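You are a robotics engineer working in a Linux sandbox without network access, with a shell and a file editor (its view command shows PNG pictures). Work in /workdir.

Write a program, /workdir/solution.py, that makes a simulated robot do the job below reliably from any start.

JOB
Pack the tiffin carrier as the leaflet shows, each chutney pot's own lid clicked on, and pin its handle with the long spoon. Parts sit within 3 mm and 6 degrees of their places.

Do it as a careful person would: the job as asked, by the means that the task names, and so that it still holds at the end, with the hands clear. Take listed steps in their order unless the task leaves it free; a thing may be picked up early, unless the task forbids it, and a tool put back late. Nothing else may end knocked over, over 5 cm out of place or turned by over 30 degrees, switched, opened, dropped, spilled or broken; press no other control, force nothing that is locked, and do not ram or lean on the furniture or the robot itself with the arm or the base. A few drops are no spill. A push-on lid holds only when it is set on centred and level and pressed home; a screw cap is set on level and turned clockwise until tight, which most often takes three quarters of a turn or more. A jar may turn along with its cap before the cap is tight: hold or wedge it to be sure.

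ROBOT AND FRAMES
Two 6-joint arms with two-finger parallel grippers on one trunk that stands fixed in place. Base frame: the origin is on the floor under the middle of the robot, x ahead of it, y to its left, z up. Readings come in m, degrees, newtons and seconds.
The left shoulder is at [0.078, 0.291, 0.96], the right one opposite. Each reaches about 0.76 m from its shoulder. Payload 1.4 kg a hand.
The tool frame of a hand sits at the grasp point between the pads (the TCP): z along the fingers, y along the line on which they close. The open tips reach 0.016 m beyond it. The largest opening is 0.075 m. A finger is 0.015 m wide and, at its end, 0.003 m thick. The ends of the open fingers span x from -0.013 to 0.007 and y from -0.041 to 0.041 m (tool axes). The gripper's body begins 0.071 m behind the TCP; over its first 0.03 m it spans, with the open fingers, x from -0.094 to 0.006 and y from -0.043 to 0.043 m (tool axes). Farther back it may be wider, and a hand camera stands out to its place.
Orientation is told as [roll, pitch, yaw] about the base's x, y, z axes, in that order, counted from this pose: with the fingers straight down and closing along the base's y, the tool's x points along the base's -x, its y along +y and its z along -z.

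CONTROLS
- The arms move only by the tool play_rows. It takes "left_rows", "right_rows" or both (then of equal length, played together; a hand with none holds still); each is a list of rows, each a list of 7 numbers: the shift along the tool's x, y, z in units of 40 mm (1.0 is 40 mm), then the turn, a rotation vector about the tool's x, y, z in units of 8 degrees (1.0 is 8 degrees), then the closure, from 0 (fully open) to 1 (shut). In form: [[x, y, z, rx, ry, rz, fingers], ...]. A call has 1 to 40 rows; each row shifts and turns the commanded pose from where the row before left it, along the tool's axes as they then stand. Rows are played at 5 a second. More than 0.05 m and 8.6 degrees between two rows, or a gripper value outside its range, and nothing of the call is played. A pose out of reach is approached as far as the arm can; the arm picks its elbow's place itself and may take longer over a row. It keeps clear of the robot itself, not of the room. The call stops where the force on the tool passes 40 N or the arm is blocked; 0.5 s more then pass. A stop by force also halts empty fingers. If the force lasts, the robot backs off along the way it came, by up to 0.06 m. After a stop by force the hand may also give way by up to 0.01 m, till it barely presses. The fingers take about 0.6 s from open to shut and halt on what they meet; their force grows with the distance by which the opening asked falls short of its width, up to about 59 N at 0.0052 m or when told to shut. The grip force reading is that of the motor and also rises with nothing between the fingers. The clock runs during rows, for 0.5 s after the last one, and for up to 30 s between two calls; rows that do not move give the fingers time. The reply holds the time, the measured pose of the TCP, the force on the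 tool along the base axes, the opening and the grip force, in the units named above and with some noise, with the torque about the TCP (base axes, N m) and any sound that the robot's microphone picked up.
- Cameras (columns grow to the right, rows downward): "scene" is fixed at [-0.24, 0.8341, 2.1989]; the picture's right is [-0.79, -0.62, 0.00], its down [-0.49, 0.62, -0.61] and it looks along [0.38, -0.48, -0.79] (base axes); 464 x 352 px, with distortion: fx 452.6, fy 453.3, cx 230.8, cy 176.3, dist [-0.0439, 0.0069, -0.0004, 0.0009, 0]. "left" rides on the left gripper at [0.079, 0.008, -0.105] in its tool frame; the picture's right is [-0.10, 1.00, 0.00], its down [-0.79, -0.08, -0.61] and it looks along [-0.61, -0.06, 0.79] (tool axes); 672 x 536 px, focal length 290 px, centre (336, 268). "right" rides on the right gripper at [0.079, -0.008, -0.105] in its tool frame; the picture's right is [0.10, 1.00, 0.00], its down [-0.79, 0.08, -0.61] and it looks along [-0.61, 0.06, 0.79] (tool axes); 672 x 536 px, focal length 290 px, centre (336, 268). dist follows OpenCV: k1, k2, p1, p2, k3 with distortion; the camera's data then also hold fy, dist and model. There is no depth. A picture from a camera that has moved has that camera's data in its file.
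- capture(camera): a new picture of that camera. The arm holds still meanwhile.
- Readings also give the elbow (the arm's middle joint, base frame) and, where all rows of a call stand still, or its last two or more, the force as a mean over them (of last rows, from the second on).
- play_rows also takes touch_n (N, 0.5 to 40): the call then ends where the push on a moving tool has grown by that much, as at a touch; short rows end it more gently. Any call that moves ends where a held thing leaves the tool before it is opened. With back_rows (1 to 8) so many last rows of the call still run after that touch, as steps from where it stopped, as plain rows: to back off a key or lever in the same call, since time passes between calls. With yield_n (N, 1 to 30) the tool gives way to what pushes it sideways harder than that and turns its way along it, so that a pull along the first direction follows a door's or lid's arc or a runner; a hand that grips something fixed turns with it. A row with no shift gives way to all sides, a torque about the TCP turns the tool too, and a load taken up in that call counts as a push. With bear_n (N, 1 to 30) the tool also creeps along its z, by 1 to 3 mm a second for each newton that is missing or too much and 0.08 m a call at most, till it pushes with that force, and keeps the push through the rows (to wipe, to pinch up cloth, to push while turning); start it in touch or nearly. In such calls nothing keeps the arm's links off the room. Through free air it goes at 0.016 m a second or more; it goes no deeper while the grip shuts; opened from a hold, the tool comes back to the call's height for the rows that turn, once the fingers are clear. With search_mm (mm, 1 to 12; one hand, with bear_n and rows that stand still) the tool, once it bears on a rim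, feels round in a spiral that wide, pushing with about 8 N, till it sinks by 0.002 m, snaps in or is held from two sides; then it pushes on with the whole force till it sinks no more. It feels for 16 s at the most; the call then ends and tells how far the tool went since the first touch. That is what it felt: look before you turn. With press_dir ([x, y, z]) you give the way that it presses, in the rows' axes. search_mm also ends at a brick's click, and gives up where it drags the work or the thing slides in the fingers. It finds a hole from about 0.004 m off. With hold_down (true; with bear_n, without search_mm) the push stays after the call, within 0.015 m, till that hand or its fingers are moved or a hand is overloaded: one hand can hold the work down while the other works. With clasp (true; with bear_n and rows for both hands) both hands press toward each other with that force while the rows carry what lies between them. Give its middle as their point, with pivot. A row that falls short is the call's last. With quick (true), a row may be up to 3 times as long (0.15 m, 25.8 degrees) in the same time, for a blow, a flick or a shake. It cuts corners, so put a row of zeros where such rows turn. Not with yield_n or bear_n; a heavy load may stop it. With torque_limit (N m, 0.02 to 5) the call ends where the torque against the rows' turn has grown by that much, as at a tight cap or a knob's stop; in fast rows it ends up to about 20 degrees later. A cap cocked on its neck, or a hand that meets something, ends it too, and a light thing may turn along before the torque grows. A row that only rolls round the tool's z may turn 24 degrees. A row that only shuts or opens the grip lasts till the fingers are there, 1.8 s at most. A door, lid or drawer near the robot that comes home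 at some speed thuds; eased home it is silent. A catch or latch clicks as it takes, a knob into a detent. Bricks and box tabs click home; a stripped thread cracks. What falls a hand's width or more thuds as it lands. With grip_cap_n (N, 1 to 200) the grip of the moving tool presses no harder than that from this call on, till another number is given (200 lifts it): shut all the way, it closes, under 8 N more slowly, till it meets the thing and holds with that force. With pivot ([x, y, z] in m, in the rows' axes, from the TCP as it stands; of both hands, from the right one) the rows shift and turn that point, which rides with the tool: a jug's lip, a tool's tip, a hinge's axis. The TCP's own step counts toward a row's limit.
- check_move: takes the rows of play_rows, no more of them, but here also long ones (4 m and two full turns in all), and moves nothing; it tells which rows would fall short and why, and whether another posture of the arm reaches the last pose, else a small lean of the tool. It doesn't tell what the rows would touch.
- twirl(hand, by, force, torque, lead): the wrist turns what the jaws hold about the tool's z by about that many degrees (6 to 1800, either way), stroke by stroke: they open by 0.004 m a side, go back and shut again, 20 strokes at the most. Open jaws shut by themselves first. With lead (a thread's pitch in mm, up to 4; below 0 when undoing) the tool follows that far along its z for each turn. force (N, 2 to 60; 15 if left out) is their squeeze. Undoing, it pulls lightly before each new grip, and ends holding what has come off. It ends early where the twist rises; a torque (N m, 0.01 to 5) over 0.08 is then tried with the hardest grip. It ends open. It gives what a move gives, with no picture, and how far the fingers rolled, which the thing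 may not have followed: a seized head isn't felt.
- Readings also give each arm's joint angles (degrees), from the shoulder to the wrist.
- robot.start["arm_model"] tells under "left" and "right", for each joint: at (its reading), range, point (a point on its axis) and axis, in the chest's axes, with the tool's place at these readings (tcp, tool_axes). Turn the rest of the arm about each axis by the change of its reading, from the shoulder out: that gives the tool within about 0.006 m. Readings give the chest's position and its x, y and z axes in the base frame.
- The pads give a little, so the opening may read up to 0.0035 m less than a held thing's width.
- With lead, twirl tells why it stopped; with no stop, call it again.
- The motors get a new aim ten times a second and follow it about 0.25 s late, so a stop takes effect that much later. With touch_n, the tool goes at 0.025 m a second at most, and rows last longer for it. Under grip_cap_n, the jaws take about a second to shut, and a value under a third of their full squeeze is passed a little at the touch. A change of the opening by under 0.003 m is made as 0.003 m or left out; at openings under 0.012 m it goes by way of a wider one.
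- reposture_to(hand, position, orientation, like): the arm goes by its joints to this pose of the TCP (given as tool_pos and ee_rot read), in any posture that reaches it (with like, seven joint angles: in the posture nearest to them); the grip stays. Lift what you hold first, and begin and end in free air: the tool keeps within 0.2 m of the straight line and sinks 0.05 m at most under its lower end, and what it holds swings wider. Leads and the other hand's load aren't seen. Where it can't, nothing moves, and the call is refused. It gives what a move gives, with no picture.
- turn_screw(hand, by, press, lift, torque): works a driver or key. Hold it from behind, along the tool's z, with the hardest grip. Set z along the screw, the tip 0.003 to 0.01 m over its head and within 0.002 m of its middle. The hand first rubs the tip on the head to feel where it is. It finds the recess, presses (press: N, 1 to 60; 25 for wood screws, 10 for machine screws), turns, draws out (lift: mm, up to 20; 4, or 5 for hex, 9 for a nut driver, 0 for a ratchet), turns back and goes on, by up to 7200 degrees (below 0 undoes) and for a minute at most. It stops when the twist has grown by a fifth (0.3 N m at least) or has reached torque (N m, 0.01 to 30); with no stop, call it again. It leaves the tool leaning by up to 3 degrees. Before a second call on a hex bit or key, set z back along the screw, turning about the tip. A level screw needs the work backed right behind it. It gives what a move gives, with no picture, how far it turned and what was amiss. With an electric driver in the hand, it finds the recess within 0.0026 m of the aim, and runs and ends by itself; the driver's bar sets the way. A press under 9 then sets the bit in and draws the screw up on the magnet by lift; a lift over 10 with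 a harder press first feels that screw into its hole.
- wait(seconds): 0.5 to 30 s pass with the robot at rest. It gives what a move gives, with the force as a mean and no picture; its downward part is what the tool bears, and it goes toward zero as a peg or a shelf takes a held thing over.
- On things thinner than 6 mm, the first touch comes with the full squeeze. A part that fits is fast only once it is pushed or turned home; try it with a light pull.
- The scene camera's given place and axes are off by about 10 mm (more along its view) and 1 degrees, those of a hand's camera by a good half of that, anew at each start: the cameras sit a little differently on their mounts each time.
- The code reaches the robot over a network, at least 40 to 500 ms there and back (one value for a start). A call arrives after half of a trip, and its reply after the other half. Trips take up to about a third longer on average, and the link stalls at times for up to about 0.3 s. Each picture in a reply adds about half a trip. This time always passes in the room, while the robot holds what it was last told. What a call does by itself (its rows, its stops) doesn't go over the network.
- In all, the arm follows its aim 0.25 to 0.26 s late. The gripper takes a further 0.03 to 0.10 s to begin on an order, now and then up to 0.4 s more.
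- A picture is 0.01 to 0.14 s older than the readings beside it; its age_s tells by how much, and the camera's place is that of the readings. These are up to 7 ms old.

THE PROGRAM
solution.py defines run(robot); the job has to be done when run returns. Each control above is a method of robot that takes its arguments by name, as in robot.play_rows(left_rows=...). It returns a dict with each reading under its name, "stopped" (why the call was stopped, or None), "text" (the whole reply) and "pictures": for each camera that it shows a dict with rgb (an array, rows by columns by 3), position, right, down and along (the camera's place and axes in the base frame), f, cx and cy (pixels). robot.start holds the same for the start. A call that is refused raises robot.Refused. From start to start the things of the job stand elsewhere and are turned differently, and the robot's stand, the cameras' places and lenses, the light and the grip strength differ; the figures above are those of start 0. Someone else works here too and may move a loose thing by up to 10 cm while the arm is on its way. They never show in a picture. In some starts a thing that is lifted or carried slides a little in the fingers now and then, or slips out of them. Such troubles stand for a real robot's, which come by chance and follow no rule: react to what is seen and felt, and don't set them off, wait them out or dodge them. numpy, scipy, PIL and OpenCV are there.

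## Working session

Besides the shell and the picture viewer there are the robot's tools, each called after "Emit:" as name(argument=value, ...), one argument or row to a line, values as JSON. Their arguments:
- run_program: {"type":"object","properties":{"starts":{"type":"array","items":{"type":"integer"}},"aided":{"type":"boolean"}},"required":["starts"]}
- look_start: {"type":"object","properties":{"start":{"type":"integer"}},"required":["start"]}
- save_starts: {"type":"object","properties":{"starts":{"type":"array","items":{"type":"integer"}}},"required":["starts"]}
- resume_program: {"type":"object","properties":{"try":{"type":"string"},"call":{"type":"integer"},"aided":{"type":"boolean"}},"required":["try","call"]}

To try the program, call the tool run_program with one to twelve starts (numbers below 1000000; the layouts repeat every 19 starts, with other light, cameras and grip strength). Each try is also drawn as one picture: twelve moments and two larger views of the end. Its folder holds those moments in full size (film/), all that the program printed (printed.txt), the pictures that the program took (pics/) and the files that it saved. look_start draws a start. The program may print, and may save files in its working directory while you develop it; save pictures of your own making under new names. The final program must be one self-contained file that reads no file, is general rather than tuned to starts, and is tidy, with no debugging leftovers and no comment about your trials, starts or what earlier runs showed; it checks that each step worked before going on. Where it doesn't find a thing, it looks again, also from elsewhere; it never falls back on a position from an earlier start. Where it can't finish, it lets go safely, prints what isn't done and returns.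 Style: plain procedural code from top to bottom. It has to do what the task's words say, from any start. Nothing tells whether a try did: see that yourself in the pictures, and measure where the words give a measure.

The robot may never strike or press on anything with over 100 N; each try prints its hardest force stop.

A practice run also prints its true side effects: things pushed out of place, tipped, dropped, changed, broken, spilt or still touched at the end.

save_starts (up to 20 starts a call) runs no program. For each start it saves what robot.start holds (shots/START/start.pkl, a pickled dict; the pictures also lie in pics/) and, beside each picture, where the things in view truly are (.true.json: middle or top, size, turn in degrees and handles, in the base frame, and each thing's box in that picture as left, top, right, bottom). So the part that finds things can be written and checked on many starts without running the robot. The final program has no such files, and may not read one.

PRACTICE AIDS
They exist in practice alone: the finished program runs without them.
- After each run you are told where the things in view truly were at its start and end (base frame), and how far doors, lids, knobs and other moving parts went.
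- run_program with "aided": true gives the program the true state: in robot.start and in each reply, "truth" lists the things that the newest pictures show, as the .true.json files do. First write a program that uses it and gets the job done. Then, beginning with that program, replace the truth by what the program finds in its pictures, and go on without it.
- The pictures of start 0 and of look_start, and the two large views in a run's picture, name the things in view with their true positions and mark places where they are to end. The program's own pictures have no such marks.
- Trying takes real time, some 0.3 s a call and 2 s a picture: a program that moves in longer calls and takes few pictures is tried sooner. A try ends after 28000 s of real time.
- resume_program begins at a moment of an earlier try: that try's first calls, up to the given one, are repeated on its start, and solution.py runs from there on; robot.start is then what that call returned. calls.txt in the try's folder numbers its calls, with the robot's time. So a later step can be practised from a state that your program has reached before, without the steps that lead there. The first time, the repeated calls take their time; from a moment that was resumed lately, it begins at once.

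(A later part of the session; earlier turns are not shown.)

```bash
cd /workdir; cat src/a_geometry.py src/b_shapes.py src/f_survey.py
```

```text
"""Packs the tiffin carrier as its leaflet shows and pins the handle with the long spoon.

Lengths are in mm and angles in degrees; a pose is a 4 x 4 matrix. One Kalman filter holds the errors of
both arms and their cameras together with the poses of all things. It is fed by fitting each thing's
outline to the edges in the hand cameras' pictures.
"""
from contextlib import contextmanager

import cv2
import numpy as np
from numpy.linalg import inv, norm
from scipy.spatial import cKDTree
from scipy.spatial.transform import Rotation

# ---------------------------------------------------------------- poses and the arm

SIDE = {"left": 1, "right": -1}
OTHER = {"left": "right", "right": "left"}
LIMITS = np.array([[-148, 173], [-88, 118], [20, 175], [-88, 88], [2, 178], [-118, 118]], float)
FRICTION = np.array([0.17, 0.42, 0.22, 0.22, 0.22, 0.2])
STIFFNESS = np.array([1400, 1400, 1400, 175, 175, 175])
LEVERS = np.array([8, 7, 6, 4, 3, 3])
DOWN = np.diag([-1.0, 1.0, -1.0])
X, Y, Z = np.eye(3)


def pose(p=(0, 0, 0), R=np.eye(3)):
    p = np.asarray(p, float)
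    T = np.zeros(np.broadcast_shapes(p.shape[:-1], R.shape[:-2]) + (4, 4))
    T[..., :3, :3], T[..., :3, 3], T[..., 3, 3] = R, p, 1
    return T


def turn(v):
    return Rotation.from_rotvec(v, degrees=True).as_matrix()


def turn_of(T):
    return Rotation.from_matrix(T[..., :3, :3]).as_rotvec(degrees=True)


def nudge(v):
    """The pose that a shift and a rotation vector, six numbers in all, stand for."""
    return pose(v[..., :3], turn(v[..., 3:]))


def spin(T, vectors):
    return vectors @ np.swapaxes(T[..., :3, :3], -1, -2)


def apply(T, points):
    return spin(T, np.asarray(points, float)) + T[..., None, :3, 3]


def dot(a, b):
    return np.einsum("...i,...i->...", a, b)


def length(vectors):
    return np.sqrt(dot(vectors, vectors))[..., None] + 1e-9


def grid(*axes):
    return np.stack(np.meshgrid(*axes, indexing="ij"), -1).reshape(-1, len(axes))


def yaw_of(T):
    return np.degrees(np.arctan2(T[1, 0], T[0, 0]))


def facing(heading, lean, tilt=0):
    """Tool axes with the fingers down, leaning out along the heading and tilted sideways."""
    angles = np.stack(np.broadcast_arrays(heading, tilt, -np.asarray(lean)), -1)
    return Rotation.from_euler("ZXY", angles, degrees=True).as_matrix() @ DOWN


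def twists(T):
    """How shifts along and turns about the axes of T move a body, told at the base frame's origin."""
    R, M = T[:3, :3], np.zeros((6, 6))
    M[:3, :3], M[3:, 3:], M[:3, 3:] = R, R, np.radians(np.cross(T[:3, 3], R.T).T)
    return M


def joints(hand, T):
    """The six joint angles that put the tool at T; out of reach, the elbow comes out under its limit."""
    s, x, z = SIDE[hand], T[..., :3, 0], T[..., :3, 2]
    wrist = T[..., :3, 3] - 166.3 * z - 44 * x - [60, 300 * s, 960]
    heading = np.arctan2(wrist[..., 1], wrist[..., 0])
    c, n = np.cos(heading), np.sin(heading)
    dip = np.arctan2(-z[..., 2], z[..., 0] * c + z[..., 1] * n)
    swing = np.arcsin(np.clip(z[..., 1] * c - z[..., 0] * n, -1, 1))
    out = np.hypot(wrist[..., 0], wrist[..., 1]) - 20 - 74 * np.cos(dip)
    up = wrist[..., 2] + 74 * np.sin(dip)
    upper, fore = 264, np.hypot(245, 60)
    bend = np.arccos(np.clip((out**2 + up**2 - upper**2 - fore**2) / (2 * upper * fore), -1, 1))
    shoulder = np.arctan2(out, up) - np.arctan2(fore * np.sin(bend), upper + fore * np.cos(bend))
    elbow = bend + np.arctan2(60, 245)
    x0 = -np.stack([np.sin(dip) * c, np.sin(dip) * n, np.cos(dip)], -1)
    roll = np.arctan2(dot(np.cross(x0, x), z), dot(x0, x))
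    return np.degrees(np.stack([-s * heading, shoulder, elbow, dip + np.pi / 2 - shoulder - elbow,
                                np.pi / 2 + s * swing, -s * roll], -1))


def chain(hand, q):
    """The tool's pose at these joint angles, with each joint's axis and a point on it."""
    s = SIDE[hand]
    p, R, axes, points = np.zeros(q.shape[:-1] + (3,)) + [60, 300 * s, 960], turn(0 * q[..., :3]), [], []
    links = [[20, 0, 0], [0, 0, 264], [245, 0, 60], [74, 0, 0], [0, 0, 0], [166.3, 0, -44]]
    for axis, angle, link in zip([-s * Z, Y, Y, Y, s * Z, -s * X], (q - [0, 0, 90, 0, 90, 0]).T, links):
        axes.append(R @ axis)
        points.append(p)
        R = R @ turn(np.multiply.outer(angle, axis))
        p = p + R @ link
    return pose(p, R @ [Z, Y, -X]), np.stack(axes, -2), np.stack(points, -2)


# ---------------------------------------------------------------- the shapes of the things


def wire(corners, across=Z, thickness=0, rounding=(0, 0, 0), step=4):
    """Samples along a plate's edge: place, direction, outward side, half thickness and radii of rounding."""
    corners, rows = np.asarray(corners, float), []
    for a, b in zip(corners, corners[1:]):
        along, n = (b - a) / norm(b - a), max(1, round(norm(b - a) / step))
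        rows += [np.r_[a + (b - a) * (k + 0.5) / n, along, np.cross(along, across), across * thickness / 2, rounding]
                 for k in range(n)]
    return np.array(rows)


def ring(radius, z, thickness=0, rounding=0, squash=1):
    """Samples round a level circle; a radius below zero makes it the edge of a hole."""
    n = 36 if abs(radius) < 40 else 90
    a = np.linspace(0, 2 * np.pi * np.sign(radius), n + 1)
    r = (radius - rounding) / np.cos(np.pi / n)
    return wire(np.c_[r * np.cos(a), r * np.sin(a), z + 0 * a], Z, thickness, rounding * np.array([1, 1, squash]), np.inf)


def both_ends(edges):
    return np.r_[edges, edges * ([-1, -1, 1] * 5)]


def slotted(x, y, low, high, slot_y, slot_low, slot_high, thickness):
    """The edges of two standing plates, at x and opposite, with a slot through each."""
    plate = [[x, y, low], [x, y, high], [x, -y, high], [x, -y, low]]
    slot = [[x, slot_y, slot_low], [x, -slot_y, slot_low], [x, -slot_y, slot_high], [x, slot_y, slot_high]]
    return both_ends(np.r_[wire(plate, X, thickness), wire(slot + slot[:1], X, thickness)])


def flanks(a, b, radius):
    """The two sides of a cylinder whose axis runs from a to b."""
    return wire([a, b, a], 0 * Z, 0, [radius] * 3)


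def pan(low, floor):
    return np.r_[ring(68.1, 45.2), ring(-64.6, 45.2), ring(67.2, low), ring(-floor, 3.3)[::2], flanks(10 * Z, 40 * Z, 67.2)]


def handle_edges():
    a = np.radians(np.linspace(90, 36, 5))
    quarter = np.r_[17 * np.c_[np.cos(a), np.sin(a)], [[59, 10], [59, 17.6], [77.5, 17.6], [77.5, 15.2], [68.4, 15.2]]]
    quarter = np.c_[quarter, np.full(len(quarter), 1.9)]
    return np.r_[both_ends(wire(np.r_[quarter * [1, -1, 1], quarter[::-1]], Z, 3.8)), ring(-11.1, 1.9, 3.8)[::2],
                 slotted(65.6, 13.1, 6, 65.8, 7.9, 22.8, 31.1, 2.8), flanks([-60, 0, 57.4], [60, 0, 57.4], 7.1)]


def spoon_edges():
    a = np.linspace(-2.6, 2.6, 25)
    stem = np.array([[64, 5.9, 12], [-103, 5.9, 12], [-108.7, 2.8, 12]])
    return np.r_[wire(np.r_[stem, stem[::-1] * [1, -1, 1]], Z, 2.85),
                 wire(np.c_[87.3 + 22 * np.cos(a), 15.7 * np.sin(a), np.full(len(a), 13.6)])]


def fingers(hand, opening):
    """The corners of both fingers' outlines as the hand's camera sees them, in the tool frame."""
    tip = [[7, 7.5, -11.2], [6.8, 2.8, 16], [7, 0, 16], [-6.3, 0.1, 16], [-36, 0.1, -31]]
    plain = [[-16, 24.8, -61.2], [7, 25, -61.2], [7, 25, -53.2]]
    racked = [[-16, 25.4, -68.1], [4.3, 25.4, -68.1], [6.7, 23.8, -49.2]]
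    return [(np.array(root + tip) + Y * opening / 2) * [1, side * SIDE[hand], 1]
            for root, side in ((plain, -1), (racked, 1))]


PAN = [(64.5, 67, 6, 45), (0, 66.5, -3, 2)]
SHAPES = {
    "carrier": dict(edges=np.r_[pan(3, 66.5), slotted(71.55, 13, 48, 173, 7.9, 156.7, 164.9, 2.7)], tubes=PAN,
                    boxes=[(x, -13, 20, x + 3, 13, 157) for x in (-73, 70)]),
    "tier": dict(edges=pan(5, 61.8), tubes=PAN + [(62, 67, 0, 7)]),
    "lid": dict(edges=np.r_[ring(67.6, 7, 3.7), ring(9.7, 25, 0, 2)[::2], ring(9.7, 9.2)[::2], flanks(11 * Z, 24 * Z, 9.7)],
                tubes=[(0, 67.5, 5, 9), (0, 9.5, 7, 26)]),
    "handle": dict(edges=handle_edges(), boxes=[(-64, -5, 52.4, 64, 5, 62.4), (-68, -10, 0, -12, 10, 3.8), (12, -10, 0, 68, 10, 3.8)]
                   + [(x, -13, low, x + 3, 13, high) for x in (-67, 64) for low, high in ((3, 22), (32, 66))]),
    "spoon": dict(edges=spoon_edges(), boxes=[(-104, -6, 10.5, 65, 6, 13.5)]),
    "pot": dict(edges=np.r_[ring(22.1, 25.4, 0, 0.4), ring(-18.25, 25.4, 0, 0.4), ring(21.15, 3.3, 0, 3.3), flanks(4 * Z, 24 * Z, 21.15)],
                tubes=[(18.5, 21, 4, 25.5), (0, 19, 0, 15)]),
    "cap": dict(edges=ring(25.25, 4.7, 8.9, 0.3), tubes=[(0, 25.2, 0, 9.4)]),
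    "idli": dict(edges=ring(23.05, 9.6, 0, 13, 0.73), tubes=[(0, 20.5, 4.5, 14.7)]),
    "vada": dict(edges=ring(26.15, 9.95, 0, 9.8), tubes=[(0, 23.5, 3.5, 16.5)]),
}
SIZES = dict(carrier=(68, 6, 173), tier=(68, 0, 46), lid=(68, 0, 27), handle=(17, 64, 66), spoon=(8, 102, 15),  # radius, half length, height
             pot=(22, 0, 26), cap=(25.5, 0, 10), idli=(23, 0, 20), vada=(26, 0, 21))


def cloud(edges, tubes=(), boxes=()):
    """Points all over a shape, for the hands to keep clear of."""
    parts = [edges[edges[:, 6:9].any(1), :3]]
    for inner, outer, low, high in tubes:
        radii, heights = np.arange(outer + 1, inner, -15), np.linspace(high, low, 2 + int(high - low) // 15)
        parts += [ring(r, z)[::1 if z == high else 3, :3] for r in radii for z in heights]
    for box in boxes:
        parts.append(grid(*(np.linspace(a, b, 2 + int(b - a) // 8) for a, b in zip(box[:3], box[3:]))))
    return np.concatenate(parts)


STEEL, RED, GREEN, BROWN = (0.34, 0.34), (0.59, 0.22), (0.25, 0.48), (0.5, 0.33)
IDLIS = [nth + " idli" for nth in ("first", "second", "third", "fourth")]
VADAS = [nth + " vada" for nth in ("first", "second", "third")]
TIERS = ["first tier", "second tier"]
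ON_TRAY = {"left": {"green pot": GREEN, "red pot": RED, "green cap": GREEN, "red cap": RED,
                    **dict.fromkeys(TIERS + ["lid"], STEEL)},
           "right": {**dict.fromkeys(VADAS, BROWN), **dict.fromkeys(IDLIS + ["spoon", "handle"], STEEL)}}
THINGS = {**ON_TRAY["left"], **ON_TRAY["right"], "carrier": STEEL}
TABLE, TRAY = 740, 744


# ---------------------------------------------------------------- looking around


def unsettle(name, share):
    """Lets a thing have been pushed, or have slid down and swung in the fingers, by this share of a few mm."""
    hand = frames[name]["on"]
    if hand in SIDE:
        pads = where(hand) @ pose(10 * Z)
        loosen(name, share * np.array([1.2, 0.3, 1.2, 1, 5, 1.5]), pads)
        loosen(name, share * np.array([0, 0, 4, 0, 0, 0]), pose(pads[:3, 3]))
    else:
        loosen(name, share * np.array([3, 3, 0.3, 0.3, 0.3, 2]))


def track(picture, name):
    """Fits a thing that may have moved a little; it counts as moved where, with its load, it then fits clearly better."""
    edges = with_load(picture, name)
    unmoved = fit(picture, name, need=2, edges=edges)
    if unmoved is None:
        return None
    unsettle(name, 0.05)
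    need, cov = max(unmoved + 0.07 + 3.5 / len(edges), 0.52), belief["cov"]
    del DEBUG[-1:]  #D
    for amount in [] if need > 0.88 else [1] if unmoved > 0.45 else [1, 3, 5]:
        belief["cov"] = cov.copy()
        unsettle(name, amount)
        if (share := fit(picture, name, need, edges=edges)) >= need:
            LOG("  MOVED", name, "%.2f" % unmoved, amount)  #D
            return share
        del DEBUG[-1:]  #D
    belief["cov"] = cov
    fit(picture, name)
    return unmoved


def study(hand, shot, watched=()):
    """Fits the fingers and all known things to a picture, plain shapes first; notes in it what share of each was found."""
    picture, opening = prepare(hand, shot), arms[hand]["opening"]
    if opening > 40 and not arms[hand]["holds"]:
        frames[hand]["edges"] = np.concatenate([wire(corners, 0 * Z, step=2.5) for corners in fingers(hand, opening)])
        fit(picture, hand, 0.6)
    mask_hands(picture)
    eye = where((hand, "camera"))[:3, 3]
    ranges = {name: norm(where(name)[:3, 3] - eye) for name in THINGS if frames[name]["known"]}
    order = sorted(ranges, key=lambda name: (frames[name]["on"] is not None, name in watched, len(frames[name]["edges"]) > 300, ranges[name]))
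    picture["shares"] = {name: (track if name in watched else fit)(picture, name) for name in order if ranges[name] < 450}
    return picture


def find_again(picture, name, span):
    """Searches round a lost thing's last place: on the trays and the table, then in the carrier's top pan."""
    last, steps = where(name), np.arange(-span, span + 1, 5.0)
    yaws = yaw_of(last) + (np.arange(-30, 31, 6) if name in ("carrier", "handle", "spoon") else np.zeros(1))
    if find(picture, name, grid(last[0, 3] + steps, last[1, 3] + steps, [TABLE + 2], [0], [0], yaws), (5, 5, 2.5, 1, 1, 4)):
        return True
    floor = max((where(pan)[:3, 3] for pan in ["carrier", *TIERS] if rides_on(pan, ["carrier"])), key=lambda p: p[2]) + 4 * Z
    steps = np.arange(-40, 41, 4)
    return frames[name]["size"][0] < 30 and len(yaws) == 1 and find(
        picture, name, grid(floor[0] + steps, floor[1] + steps, floor[2:], [0], [0], yaws), (4, 4, 1, 1, 1, 4), "carrier")


def look(robot, hand, *names, span=110):
    """Takes a picture in which the named things, the carrier and whatever is held may have moved a little.
    Things that are gone from their places are searched for; returns whether none was."""
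    watched = [other for other in THINGS if other in (*names, "carrier") or frames[other]["on"] in SIDE]
    picture, calm = study(hand, robot.capture(camera=hand)["pictures"][hand], watched), True
    for other, share in picture["shares"].items():
        frame = frames[other]
        if share is not None and share > 0.47:
            frame["lost"] = False
        elif share is not None and share < 0.25 and not rides_on(other, SIDE) and (calm and other in watched or frame["on"] is None):
            frame["lost"] |= len(in_sight(picture, other)) > min(0.5 * len(frame["edges"]), 100)
        if frame["lost"]:
            calm &= not find_again(picture, other, span) and other not in watched
            LOG("  LOST", other, "still" if frame["lost"] else "found", where(other)[:3, 3], max([d[1] for d in DEBUG] + [0])); DEBUG.clear()  #D
    return calm


def seek(robot, hand, name):
    """Looks for a lost thing from high up and from many sides, first near its last place and then all round."""
    last = np.r_[where(name)[:2, 3], TRAY + 30]
    views = [(hand, last, heading, 110) for heading in (0, -45, 30)]
    views += [(side, np.array([x, y * SIDE[side], TRAY + 30]), 0, 350) for side in (hand, OTHER[hand]) for x in (400, 600) for y in (60, 350)]
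    for side, target, heading, span in views:
        found = not frames[name]["lost"]
        rest(robot, OTHER[side])
        grip(robot, side, OPEN)
        travel(robot, side, viewpoint(side, where(name)[:3, 3] if found else target, heading, 10, 320))
        look(robot, side, name, span=span)
        if found and not frames[name]["lost"]:
            return
    raise RuntimeError(f"the {name} cannot be found")


def search_tray(picture):
    """Looks for the carrier and for those things of this hand's tray that are not known yet."""
    hand = picture["hand"]
    for name in ON_TRAY[hand]:
        if not frames[name]["known"]:
            yaws = range(-100, -79, 5) if name in ("spoon", "handle") else [0]
            spots = grid(range(-180, 201, 5), range(-280, 281, 5), [TRAY], [0], [0], yaws)
            find(picture, name, spots + np.pad(middle_of(hand)[:2], (0, 4)))
    if not frames["carrier"]["known"]:
        find(picture, "carrier", grid(range(430, 650, 5), range(-180, 180, 5), [TABLE], [0.0], [0], range(-132, -50, 6)))


def middle_of(hand):
    places = [where(name)[:3, 3] for name in ON_TRAY[hand] if frames[name]["known"]]
    return np.mean(places, 0) if places else np.array([500, 280 * SIDE[hand], TRAY])


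def survey(robot):
    """Finds all things and calibrates both arms by looking at them from many sides."""
    views, prior = [], belief["cov"].copy()
    doubts = dict.fromkeys(THINGS, 0)
    for hand in "right", "left":
        for target, heading, lean, away in [(None, 0, 0, 0), (hand, 0, 5, 330), (hand, 15, 10, 300), (hand, 45, 5, 270), (hand, 0, 35, 260),
                                            (hand, -40, 20, 270), (hand, -70, 10, 260), ("carrier", -35, 25, 290), ("carrier", -65, 35, 280)]:
            with mishaps_noted(robot):
                if target == hand:
                    travel(robot, hand, viewpoint(hand, middle_of(hand), heading, lean, away, 0.4))
                elif target and frames[target]["known"]:
                    travel(robot, hand, viewpoint(hand, where(target)[:3, 3] + 60 * Z, heading, lean, away))
                elif not target:
                    travel(robot, hand, pose([400, 280 * SIDE[hand], 965], facing(0, 0)))
            shot = robot.capture(camera=hand)["pictures"][hand]
            views.append((hand, arms[hand]["q"], arms[hand]["play"], shot))
            picture = study(hand, shot)
            for name, share in picture["shares"].items():
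                if share is not None:
                    doubts[name] += 1 if share < 0.47 else -0.5
                    if doubts[name] >= 1:
                        frames[name].update(known=False, lost=True)
                        doubts[name] = 0
            search_tray(picture)
        with mishaps_noted(robot):
            rest(robot, hand)
    belief["cov"] = prior
    for name in THINGS:
        if frames[name]["known"]:
            T = where(name)
            put(name, nudge(np.r_[T[:2, 3], TABLE if name == "carrier" else TRAY, 0, 0, yaw_of(T)]), [6, 6, 0.2, 0.2, 0.2, 4])
    for hand, q, side, shot in views + [(hand, arm["q"], arm["play"], None) for hand, arm in arms.items()]:
        note_joints(hand, q)
        arms[hand]["play"] = side
        if shot:
            study(hand, shot)
    for name in THINGS:
        if not frames[name]["known"]:
            middle = np.mean([middle_of(hand) for hand in SIDE if name not in ON_TRAY[OTHER[hand]]], 0)
            put(name, nudge(np.r_[middle, 0, 0, -90]), [1] * 6)
            frames[name]["lost"] = True
```

```bash
cd /workdir/dev; cat sm.py lg.py oj.py build.py dbg.py r1.py | head -220
```

```text
import sys,glob,re
# sm.py RUNNO : one summary per start
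for d in sorted(glob.glob('/workdir/runs/%s_*'%sys.argv[1])):
    L=open(d+'/log.txt').read().split('\n'); print('##',d.split('/')[-1],[l for l in L if '=====' in l][-1])
    steps={}; last={}; moved={}; lost={}; cur='survey'; ev=[]
    for l in L:
        if m:=re.match(r'\d+ STEP (.*) (\d+)',l): steps[m[1]]=int(m[2]); cur=m[1]
        if 'CHECK inspected' in l:
            for m in re.finditer(r'(\w+) true\((\S+) (\S+) (\S+) t(\S+)\)',l): last[m[1]]=[float(v) for v in m.groups()[1:]]
        if m:=re.match(r'\d+ +MOVED (\D+) ',l): moved[m[1]]=moved.get(m[1],0)+1
        if m:=re.match(r'(\d+) +LOST (\D+) (still|found)',l): lost.setdefault(m[2],[]).append(m[1]+m[3][0])
        if 'MISHAP' in l or ('!!' in l and 'snap' not in l) or 'Error' in l: ev.append('%s{%s}'%(l.replace('MISHAP ','')[:130],cur))
    G=dict(fiid=(26.2,-26.2),seid=(-26.2,-26.2),thid=(26.2,26.2),foid=(-26.2,26.2),repo=(0,30),grpo=(0,-30),reca=(0,30),grca=(0,-30),fiva=(28.6,-16.5),seva=(-28.6,-16.5),thva=(0,33),spo=(18.3,0))
    if last: print('  err',' '.join('%s:%.1f'%(k,((v[0]-G.get(k,(0,0))[0])**2+(v[1]-G.get(k,(0,0))[1])**2)**.5)+('/t%d'%v[3] if v[3]>2 else '') for k,v in last.items()))
    print('  retries',{k:v for k,v in steps.items() if v>1},'snaps',sum('snap' in l for l in L),'moved',moved,'lost',{k:v if len(v)<5 else v[:2]+[len(v)]+v[-1:] for k,v in lost.items()})
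    for e in ev[:int(sys.argv[2]) if sys.argv[2:] else 8]: print('   ',e)
import sys,re
# lg.py RUN from to [keep-regex for pic items]
run,a,b=sys.argv[1],int(sys.argv[2]),int(sys.argv[3]); keep=sys.argv[4] if len(sys.argv)>4 else None
for l in open('/workdir/runs/%s/log.txt'%run):
    m=re.match(r'(\d+) (.*)',l)
    if not m: print(l.rstrip()); continue
    if not a<=int(m[1])<=b: continue
    w=m[2].split()
    if w[0]=='pic':
        if keep: print(m[1],*w[:3],*[x for x in w[3:] if re.match(keep,x)])
    elif w[0]=='way' and len(sys.argv)<6: continue
    else: print(re.sub(r'\s+',' ',re.sub(r'(\.\d)\d(?!\d)',r'\1',re.sub(r'\| C.*','',l))).replace('[ ','[').replace(' ]',']')[:260])
import sys,cv2
from mp import mp
# oj.py cols scale run:n,n ...
A=sys.argv; mp([cv2.imread('/workdir/runs/%s/o%03d.jpg'%(s.split(':')[0],int(n))) for s in A[3:] for n in s.split(':')[1].split(',')],int(A[1]),float(A[2]))
#!/usr/bin/env python3
"""build.py [final] | [exp.py [state.pkl]]"""
import sys,glob,base64,zlib
src=''.join(open(f).read() for f in sorted(glob.glob('/workdir/src/[a-z]_*.py')))
if sys.argv[1:]==['final']:
    src=''.join(l for l in src.splitlines(True) if not l.rstrip().endswith('#D'))
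    while '\n\n\n\n' in src: src=src.replace('\n\n\n\n','\n\n\n')
else:
    if len(sys.argv)>2: src+='\nSAVED=%r\n'%base64.b64encode(zlib.compress(open(sys.argv[2],'rb').read()))+'def RESUME(robot):\n    begin(robot.start if "left_tool_pos" in robot.start else FAKE); RESTORE(pickle.loads(zlib.decompress(base64.b64decode(SAVED))))\nFAKE={h+k:v for h in ("left","right") for k,v in dict(_tool_pos=[.3,0,.95],_ee_rot=[0,0,0],_opening=.075,_force=[0,0,0]).items()}\n'
    if len(sys.argv)>1: src+=open(sys.argv[1]).read()
    src+=open('/workdir/dev/dbg.py').read()
compile(src,'s','exec'); open('/workdir/solution.py','w').write(src); print(len(src.splitlines()),'lines')


# ---- dev only
import pickle, time, traceback, base64, zlib
np.set_printoptions(precision=2, suppress=True, linewidth=250)
DEV = dict(calls=0, clock=0, pics=0, truth=None, rec=[])
KIND = {'tiffin carrier': 'carrier', 'tiffin lid': 'lid', 'carrying handle': 'handle', 'long tiffin spoon': 'spoon', 'mint chutney pot': 'green pot', 'tomato chutney pot': 'red pot', 'green pot lid': 'green cap', 'red pot lid': 'red cap', 'steel tier': 'tier', 'idli': 'idli', 'vada': 'vada'}
def LOG(*a, file='log.txt'):
    with open(file, 'a') as f: print('%d' % DEV['calls'], *a, file=f)
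def SHORT(n): return ''.join(w[:2] for w in n.split()) if ' ' in n else n[:3]
def STATE():
    return dict(arms=arms, belief=belief, frames={k: {a: b for a, b in v.items() if a not in ('edges', 'cloud', 'tubes', 'boxes', 'colour', 'radius', 'size')} for k, v in frames.items()}, calls=DEV['calls'], pics=DEV['pics'])
def RESTORE(s):
    arms.update(s['arms']); belief.update(s['belief'])
    for k, v in s['frames'].items(): frames[k].update(v)
    DEV.update(calls=s['calls'], pics=s['pics'])
def MARK(tag):
    EVENTS.append(('mark', tag, None)); pickle.dump(EVENTS, open('events.pkl', 'wb'))
    LOG('=====', tag, 'clock', DEV['clock'], 'cpu %.0f' % time.process_time()); pickle.dump(STATE(), open('m_%s.pkl' % tag.replace(' ', '_'), 'wb'))
def DRAW(pic, rgb, k=1):
    a = (255 * (rgb[..., ::-1] / 255)**0.8).astype(np.uint8); h = pic['hand']; a = cv2.resize(a, None, fx=k, fy=k, interpolation=cv2.INTER_CUBIC)
    for n in [n for n in THINGS if frames[n]['known']]:
        e = in_sight(pic, n)
        if len(e):
            _, _, u, ac = outline(pic, e, inv(where((h, 'camera'))) @ where(n)); d = norm(offsets(pic, u, ac), axis=1)
            for p, dd in zip(u, d): cv2.circle(a, tuple(int(v) for v in ((p + .5) * k - .5) * 16), 10, (0, 255, 0) if dd < 1.3 else (0, 0, 255), -1, cv2.LINE_AA, 4)
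    return np.ascontiguousarray(a[::-1, ::-1])
_study = study
def study(hand, shot, *a, **k):
    DEV['pics'] += 1; n = DEV['pics']
    if DEBUG: LOG('  found', ' '.join('%s:%s:%s:%s' % (SHORT(d[0]), *d[1:]) for d in DEBUG), file='finds.txt')
    DEBUG.clear(); s = STATE(); s = dict(s, belief={k: v for k, v in belief.items()})
    pickle.dump(dict(state=s, hand=hand, shot=dict(shot, rgb=cv2.imencode('.png', shot['rgb'])[1]), truth=DEV['truth']), open('p%03d.pkl' % n, 'wb'))
    pic = _study(hand, shot, *a, **k)
    LOG('pic', n, hand, ' '.join('%s:%s:%s:%s' % (SHORT(d[0]), *d[1:]) for d in DEBUG)); DEBUG.clear()
    im = DRAW(pic, shot['rgb']); cv2.putText(im, '%d %s' % (n, hand), (3, 14), 0, 0.5, (0, 255, 255)); cv2.imwrite('o%03d.jpg' % n, im, [1, 92])
    return pic
CZ = dict({'closed pot': 13}, pin=10.2, carrier=86.5, tier=23, lid=13.5, handle=33, spoon=10.2, pot=13, cap=4.7, idli=9.6, vada=10)
def CHECK(robot, tag, name):
    if DEV['truth'] is None: return
    if robot and DEV.get('extra', 1): robot.capture(camera='right' if name in ON_TRAY['right'] else 'left')
    EVENTS.append(('check', (tag, name), DEV['truth']))
    tr = DEV['truth'] or []; C = [t for t in tr if t['name'] == 'tiffin carrier']
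    if not C: return
    yaw = yaw_of(where('carrier')); yaw = np.clip(yaw, C[0]['yaw'] - .5, C[0]['yaw'] + .5)
    Ci = inv(nudge(np.r_[np.array(C[0]['centre'][:2]) * 1000, 740, 0, 0, yaw])); out = []
    for n in [n for n in PLACES if n == name or (tag == 'inspected' and frames[n]['on'] and -25 < (where(n) - where(name))[2, 3] < 25)]:
        M = inv(where('carrier')) @ where(n); m = (M @ pose(CZ[frames[n]['kind']] * Z))[:3, 3]
        c = [(apply(Ci, [np.array(t['centre']) * 1000])[0], t) for t in tr if KIND.get(t['name'], '?').split()[-1] == n.split()[-1]]
        p, t = min(c, key=lambda v: norm(v[0] - m), default=(m + 99, None))
        if norm(p - m) < 30: out.append('%s true(%.1f %.1f %.1f t%s) mine(%.1f %.1f %.1f t%.1f)' % (SHORT(n), p[0], p[1], p[2] - CZ[frames[n]['kind']], t['tilt'], m[0], m[1], m[2] - CZ[frames[n]['kind']], np.degrees(np.arccos(min(1, M[2, 2])))))
        elif n == name: out.append('%s NOTRUTH mine(%.1f %.1f %.1f)' % (SHORT(n), *M[:3, 3]))
    LOG('CHECK', tag, *out, '| C', C[0]['centre'][:2], C[0]['yaw'], C[0]['tilt'])
EVENTS = []
def WRAP(fn):
    f = globals()[fn]
    def g(*a):
        EVENTS.append((fn, a, {h: arms[h].get('opening') for h in arms})); return f(*a)
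    globals()[fn] = g
for fn in ('note_joints', 'note_grip', 'note_release'): WRAP(fn)
_look = look
def look(robot, *a, **k):
    EVENTS.append(('look', a, DEV['pics'] + 1)); return _look(robot, *a, **k)
class REC:
    def __init__(s, r): s.r = r; s.start = r.start; s.Refused = r.Refused
    def __getattr__(s, name):
        def call(**k):
            DEV['calls'] += 1; r = getattr(s.r, name)(**k)
            if name == 'capture': DEV['truth'] = r.get('truth')
            else:
                DEV['clock'] = r.get('clock'); DEV['rec'].append((DEV['calls'], {h: arms[h]['aim'] for h in arms}, {a: b for a, b in r.items() if a not in ('pictures', 'truth')}))
                odd = [l for l in r['text'].split('\n') if not l.startswith(('left_', 'right_', 'chest', 'clock', 'left joints', 'right joints', 'stops so far'))]
                if r.get('stopped') or odd: LOG('!!', r.get('stopped'), odd)
            return r
        return call
_run = run
def run(robot):
    t = time.time()
    try: _run(REC(robot))
    except Exception: print(traceback.format_exc()[-700:]); LOG(traceback.format_exc())
    pickle.dump(DEV['rec'], open('rec.pkl', 'wb')); MARK('end'); print('real %.0f cpu %.0f pics %d' % (time.time() - t, time.process_time(), DEV['pics']))


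def run(robot):
    RESUME(robot)
    left = pack(robot, {"carrier": (None, frames["carrier"]["handy"]), **{name: (base, pose(offset)) for name, (base, offset) in PLACES.items()}})
    print(left)
```

```bash
cd /workdir; grep -n "STEP spoon" runs/020_start*/log.txt; awk '/STEP spoon/{f=1} f' runs/020_start34/log.txt | cut -c1-220 | head -120
```

```text
runs/020_start19/log.txt:576:513 STEP spoon 1
runs/020_start19/log.txt:631:572 STEP spoon 2
runs/020_start19/log.txt:646:585 STEP spoon 3
runs/020_start19/log.txt:665:598 STEP spoon 4
runs/020_start25/log.txt:629:575 STEP spoon 1
runs/020_start25/log.txt:641:587 STEP spoon 2
runs/020_start25/log.txt:649:594 STEP spoon 3
runs/020_start25/log.txt:701:643 STEP spoon 4
runs/020_start25/log.txt:705:644 STEP spoon 5
runs/020_start27/log.txt:603:541 STEP spoon 1
runs/020_start27/log.txt:661:614 STEP spoon 2
runs/020_start28/log.txt:649:584 STEP spoon 1
runs/020_start28/log.txt:703:639 STEP spoon 2
runs/020_start33/log.txt:627:557 STEP spoon 1
runs/020_start33/log.txt:680:619 STEP spoon 2
runs/020_start33/log.txt:695:634 STEP spoon 3
runs/020_start34/log.txt:571:536 STEP spoon 1
runs/020_start34/log.txt:623:591 STEP spoon 2
runs/020_start34/log.txt:672:654 STEP spoon 3
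runs/020_start34/log.txt:704:690 STEP spoon 4
runs/020_start34/log.txt:754:754 STEP spoon 5
runs/020_start34/log.txt:758:756 STEP spoon 6
runs/020_start35/log.txt:679:622 STEP spoon 1
runs/020_start35/log.txt:754:739 STEP spoon 2
runs/020_start37/log.txt:624:563 STEP spoon 1
runs/020_start37/log.txt:677:628 STEP spoon 2
536 STEP spoon 1
536 travel left [330. 350. 950.] legs 1 tried 0 ends [50. 50.]
537 grip plan spoon right style/gap,spare x2 [ 0.   0.   0.  50.  47.3  6.  18.3]
538 grip right 30.0 200 -> 30.8 0.1
538 way 8 [ 0.  0. 35.] -0.0 [-1  4  9 10 15 20 25 30]
538 travel right [ 335.49 -409.06  804.34] legs 2 tried 1 ends [19.11 30.1 ]
541   MOVED spoon 0.70 1
541 pic 177 right spo:0.86:3.1:16
544 pic 178 right spo:0.92:0.6:6
545 settle right 1 [-0.87  0.41  0.15] [0.03 0.11 0.03]
546 grip right 0.0 200 -> 11.1 57.1
548 pic 179 right spo:0.88:0.4:24
548 in hand spoon [-0.32 -0.08  0.08] [ 0.04 -0.12  0.08]
548 release spoon [0. 0. 0.] 0.18 []
548 travel right [ 403.12 -338.65  912.56] legs 1 tried 0 ends [24.08 24.79]
549 travel left [ 286.81 -191.15 1006.72] legs 1 tried 0 ends [50. 50.]
552 pic 180 left han:0.78:1.5:3 lid:0.64:1.9:3 spo:0.84:1.2:6
552 travel left [ 282.7  -134.54  956.57] legs 1 tried 0 ends [50.   45.69]
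554 pic 181 left han:0.65:3.2:3 lid:0.64:1.1:3 seti:0.62:0.5:3 spo:0.72:1.1:5
555 pic 182 right spo:0.87:1.0:8
555 CHECK top spo true(210.8 2.7 149.8 t1) mine(210.4 2.2 149.3 t0.4) | C [0.351, -0.073] -80.0 0
557 pic 183 right spo:0.89:0.3:8
558 pic 184 left han:0.73:0.9:1 lid:0.58:0.6:2 seti:0.61:0.7:3 spo:0.72:1.6:4
561 settle right 3 [0.44 0.65 0.2  0.22 0.61 0.22] [-0.   -0.02 -0.06]
562 CHECK lined up spo true(186.0 0.1 148.8 t0) mine(185.2 0.4 148.2 t0.0) | C [0.351, -0.073] -80.0 0
563 lag -1.3 [159.   0.   0.] [0.75 1.48 0.9 ]
564 pic 185 right spo:0.89:0.3:7
565 pic 186 left han:0.74:0.7:1 lid:0.61:0.5:2 seti:0.59:0.5:3 spo:0.73:0.6:3
566 settle right 1 [ 0.21 -0.48 -0.55 -0.   -0.51  0.66] [-0.3  -0.26 -0.06]
567 CHECK lined up spo true(178.9 0.4 147.8 t1) mine(177.8 0.0 148.1 t0.4) | C [0.351, -0.073] -80.0 0
568 lag 0.8 [151.   0.   0.] [ 0.97 -0.65  1.22]
569 pic 187 right spo:0.88:0.2:6
570 pic 188 left han:0.7:1.3:1 lid:0.66:0.6:2 seti:0.62:0.9:3 spo:0.71:0.8:3
571 settle right 1 [-0.34  0.21  0.29  0.07  0.29  0.29] [ 0.02 -0.09  0.12]
572 CHECK lined up spo true(169.7 0.0 146.8 t1) mine(169.0 -0.1 148.3 t0.1) | C [0.351, -0.073] -80.0 0
574 lag -0.3 [30.5  0.   0. ] [0.39 0.33 0.71]
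575 pic 189 right han:0.78:1.3:5 lid:0.76:1.4:4 spo:0.5:0.4:6
576 pic 190 left han:0.72:0.4:1 lid:0.66:0.5:2 seti:0.59:0.8:3 spo:0.73:1.0:4
578 settle right 2 [-0.8   0.2  -0.27 -0.28  0.3  -0.68] [0.1  0.12 0.15]
579 CHECK lined up spo true(49.6 -0.7 146.8 t1) mine(48.5 -0.5 147.5 t0.2) | C [0.351, -0.073] -80.0 0
580 lag -0.1 [22.5  0.   0. ] [-0.51  0.05 -0.66]
581   MOVED spoon 0.38 1
581 pic 191 right han:0.75:0.8:3 lid:0.76:1.3:4 spo:0.7:1.2:44
582 pic 192 left han:0.71:0.5:1 lid:0.66:0.5:2 seti:0.62:0.9:3 spo:0.77:0.3:19
583 settle right 1 [-0.59 -0.29  0.09  0.47 -0.09 -0.12] [ 0.07 -0.06  0.3 ]
584 CHECK lined up spo true(41.8 0.6 147.8 t1) mine(41.0 -0.1 148.0 t0.1) | C [0.351, -0.073] -80.0 0
585 lag 5.6 [13.  0.  0.] [ 0.28 -5.69 -0.08]
587   MOVED spoon 0.39 3
587 pic 193 right han:0.76:0.7:3 lid:0.76:1.1:4 spo:0.72:2.2:131
588   MOVED spoon 0.54 1
588 pic 194 left han:0.71:0.9:1 lid:0.68:0.6:2 seti:0.57:1.2:3 spo:0.69:4.0:60
591 MISHAP something is in the right hand's way
591 STEP spoon 2
592 grip right 0.0 200 -> 11.1 57.3
592 way 9 [-1.5 -3.  40. ] -1.0 [-7 -6 -6 -6 -2  3  8 13 16]
593 travel left [330. 350. 950.] legs 2 tried 26 ends [43.68 50.  ]
595 release spoon [0. 0. 0.] 0.01 []
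595 way 12 [ 0.  0. 55.] -0.0 [-39 -34 -29 -24 -19 -14  -9  -4   1   6  11  16]
595 travel right [ 332.58 -417.17  794.44] legs 2 tried 7 ends [ 6.41 16.49]
597 pic 195 right spo:0.63:1.3:29
597 CHECK top spo NOTRUTH mine(276.6 -70.1 70.9) | C [0.377, -0.105] -65.0 0
601 grip right 26.0 200 -> 25.9 0.0
602 CHECK opened spo NOTRUTH mine(276.5 -68.6 4.1) | C [0.377, -0.105] -65.0 0
602 way 8 [ 0.  0. 35.] 0.0 [-4  1  6 11 16 21 26 30]
603 grip plan spoon right style/gap,spare x2 [ 0.   0.   0.  50.  47.   6.  18.7]
604 grip right 30.0 200 -> 30.0 0.0
604 way 8 [ 0.  0. 35.] -0.0 [-1  4  9 10 15 20 25 30]
604 travel right [ 336.87 -417.97  804.55] legs 1 tried 0 ends [33.88 30.1 ]
606 pic 196 right spo:0.85:1.2:14
609 pic 197 right spo:0.92:0.6:6
610 settle right 1 [ 0.41 -0.28  0.44] [0.12 0.01 0.03]
611 grip right 0.0 200 -> 11.1 57.0
613 pic 198 right spo:0.87:0.4:24
613 in hand spoon [ 0.53 -0.08  0.56] [-0.08 -0.19  0.08]
613 release spoon [0. 0. 0.] 0.14 []
613 travel right [ 403.76 -338.85  913.39] legs 1 tried 0 ends [25.7  24.67]
614 travel left [ 286.87 -190.62 1006.91] legs 1 tried 0 ends [50. 50.]
617 pic 199 left han:0.01:1.4:3 lid:0.07:0.4:4 spo:0.84:1.4:7
617 travel left [ 282.34 -134.12  956.69] legs 1 tried 0 ends [50.   45.81]
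619 pic 200 left han:0.33:3.8:3 lid:0.21:3.7:4 seti:0.14:0.9:5 spo:0.65:0.5:5
620 pic 201 right spo:0.86:1.0:8
620 CHECK top spo NOTRUTH mine(206.1 -0.3 150.2) | C [0.377, -0.105] -65.0 0
622 pic 202 right spo:0.87:0.5:8
623 pic 203 left han:0.31:3.7:3 lid:0.16:3.9:4 seti:0.11:0.2:4 spo:0.67:1.2:4
627 settle right 4 [ 0.37  0.01 -0.41 -0.06 -0.07  0.14] [-0.14 -0.09 -0.12]
628 CHECK lined up spo NOTRUTH mine(185.9 0.2 147.9) | C [0.377, -0.105] -65.0 0
629 lag 0.7 [159.   0.   0.] [ 0.36 -0.64  0.74]
630 pic 204 right spo:0.89:0.3:7
631 pic 205 left han:0.33:3.6:3 lid:0.18:3.9:4 seti:0.09:0.7:4 spo:0.69:1.0:4
633 settle right 2 [ 0.54 -0.46  0.12  0.43 -0.48  0.21] [-0.04  0.1  -0.03]
634 CHECK lined up spo NOTRUTH mine(177.9 0.4 148.2) | C [0.377, -0.105] -65.0 0
635 lag 0.5 [151.   0.   0.] [ 1.03 -0.37  2.2 ]
636 pic 206 right spo:0.89:0.3:7
637 pic 207 left han:0.32:3.4:3 lid:0.14:4.0:4 seti:0.09:0.6:4 spo:0.72:1.0:4
644 settle right 7 [ 0.03  0.1   0.71 -0.21  0.06  0.06] [ 0.17  0.08 -0.07]
645 CHECK lined up spo NOTRUTH mine(169.2 -0.1 148.4) | C [0.377, -0.105] -65.0 0
647 lag 6.3 [30.5  0.   0. ] [ 3.23 -5.86  0.21]
650 pic 208 right spo:0.85:0.8:6
651   MOVED carrier 0.31 3
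651 pic 209 left car:0.62:3.1:48 han:0.74:1.4:2 lid:0.68:0.4:2 seti:0.72:0.3:3 spo:0.69:1.7:4
654 MISHAP something is in the right hand's way
654 STEP spoon 3
655 grip right 0.0 200 -> 10.8 57.1
656 way 14 [-3. -3. 65.] -2.0 [ 4  4  4  5  5  5  5  9  9  9  9 11 11 14]
657 travel left [330. 350. 950.] legs 2 tried 5 ends [46.77 50.  ]
659 release spoon [0. 0. 0.] 0.01 []
659 way 8 [ 0.  0. 35.] -0.0 [-4  1  6 11 16 21 26 31]
659 travel right [ 334.52 -417.56  810.61] legs 1 tried 0 ends [13.62 31.27]
661 pic 210 right spo:0.87:0.6:6
661 CHECK top spo true(228.2 -138.9 46.8 t0) mine(240.9 -121.5 47.1 t0.8) | C [0.373, -0.092] -67.0 0
665 grip right 26.0 200 -> 25.9 0.0
666 CHECK opened spo true(228.4 -141.1 3.8 t0) mine(240.1 -122.7 4.1 t0.5) | C [0.373, -0.092] -67.0 0
666 way 8 [ 0.  0. 35.] 0.0 [-1  4  7 11 16 21 26 31]
667 grip plan spoon right style/gap,spare x2 [ 0.   0.   0.  50.  47.6  6.  16.5]
668 grip right 30.0 200 -> 30.0 0.1
668 way 8 [ 0.  0. 35.] -0.0 [-1  4  9 10 15 20 25 30]
668 travel right [ 332.6  -416.26  804.64] legs 1 tried 0 ends [31.43 30.1 ]
670 pic 211 right spo:0.91:0.6:14
673 pic 212 right spo:0.9:0.8:6
681 settle right 8 [-0.99  0.6   1.15] [0.13 0.2  0.01]
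```

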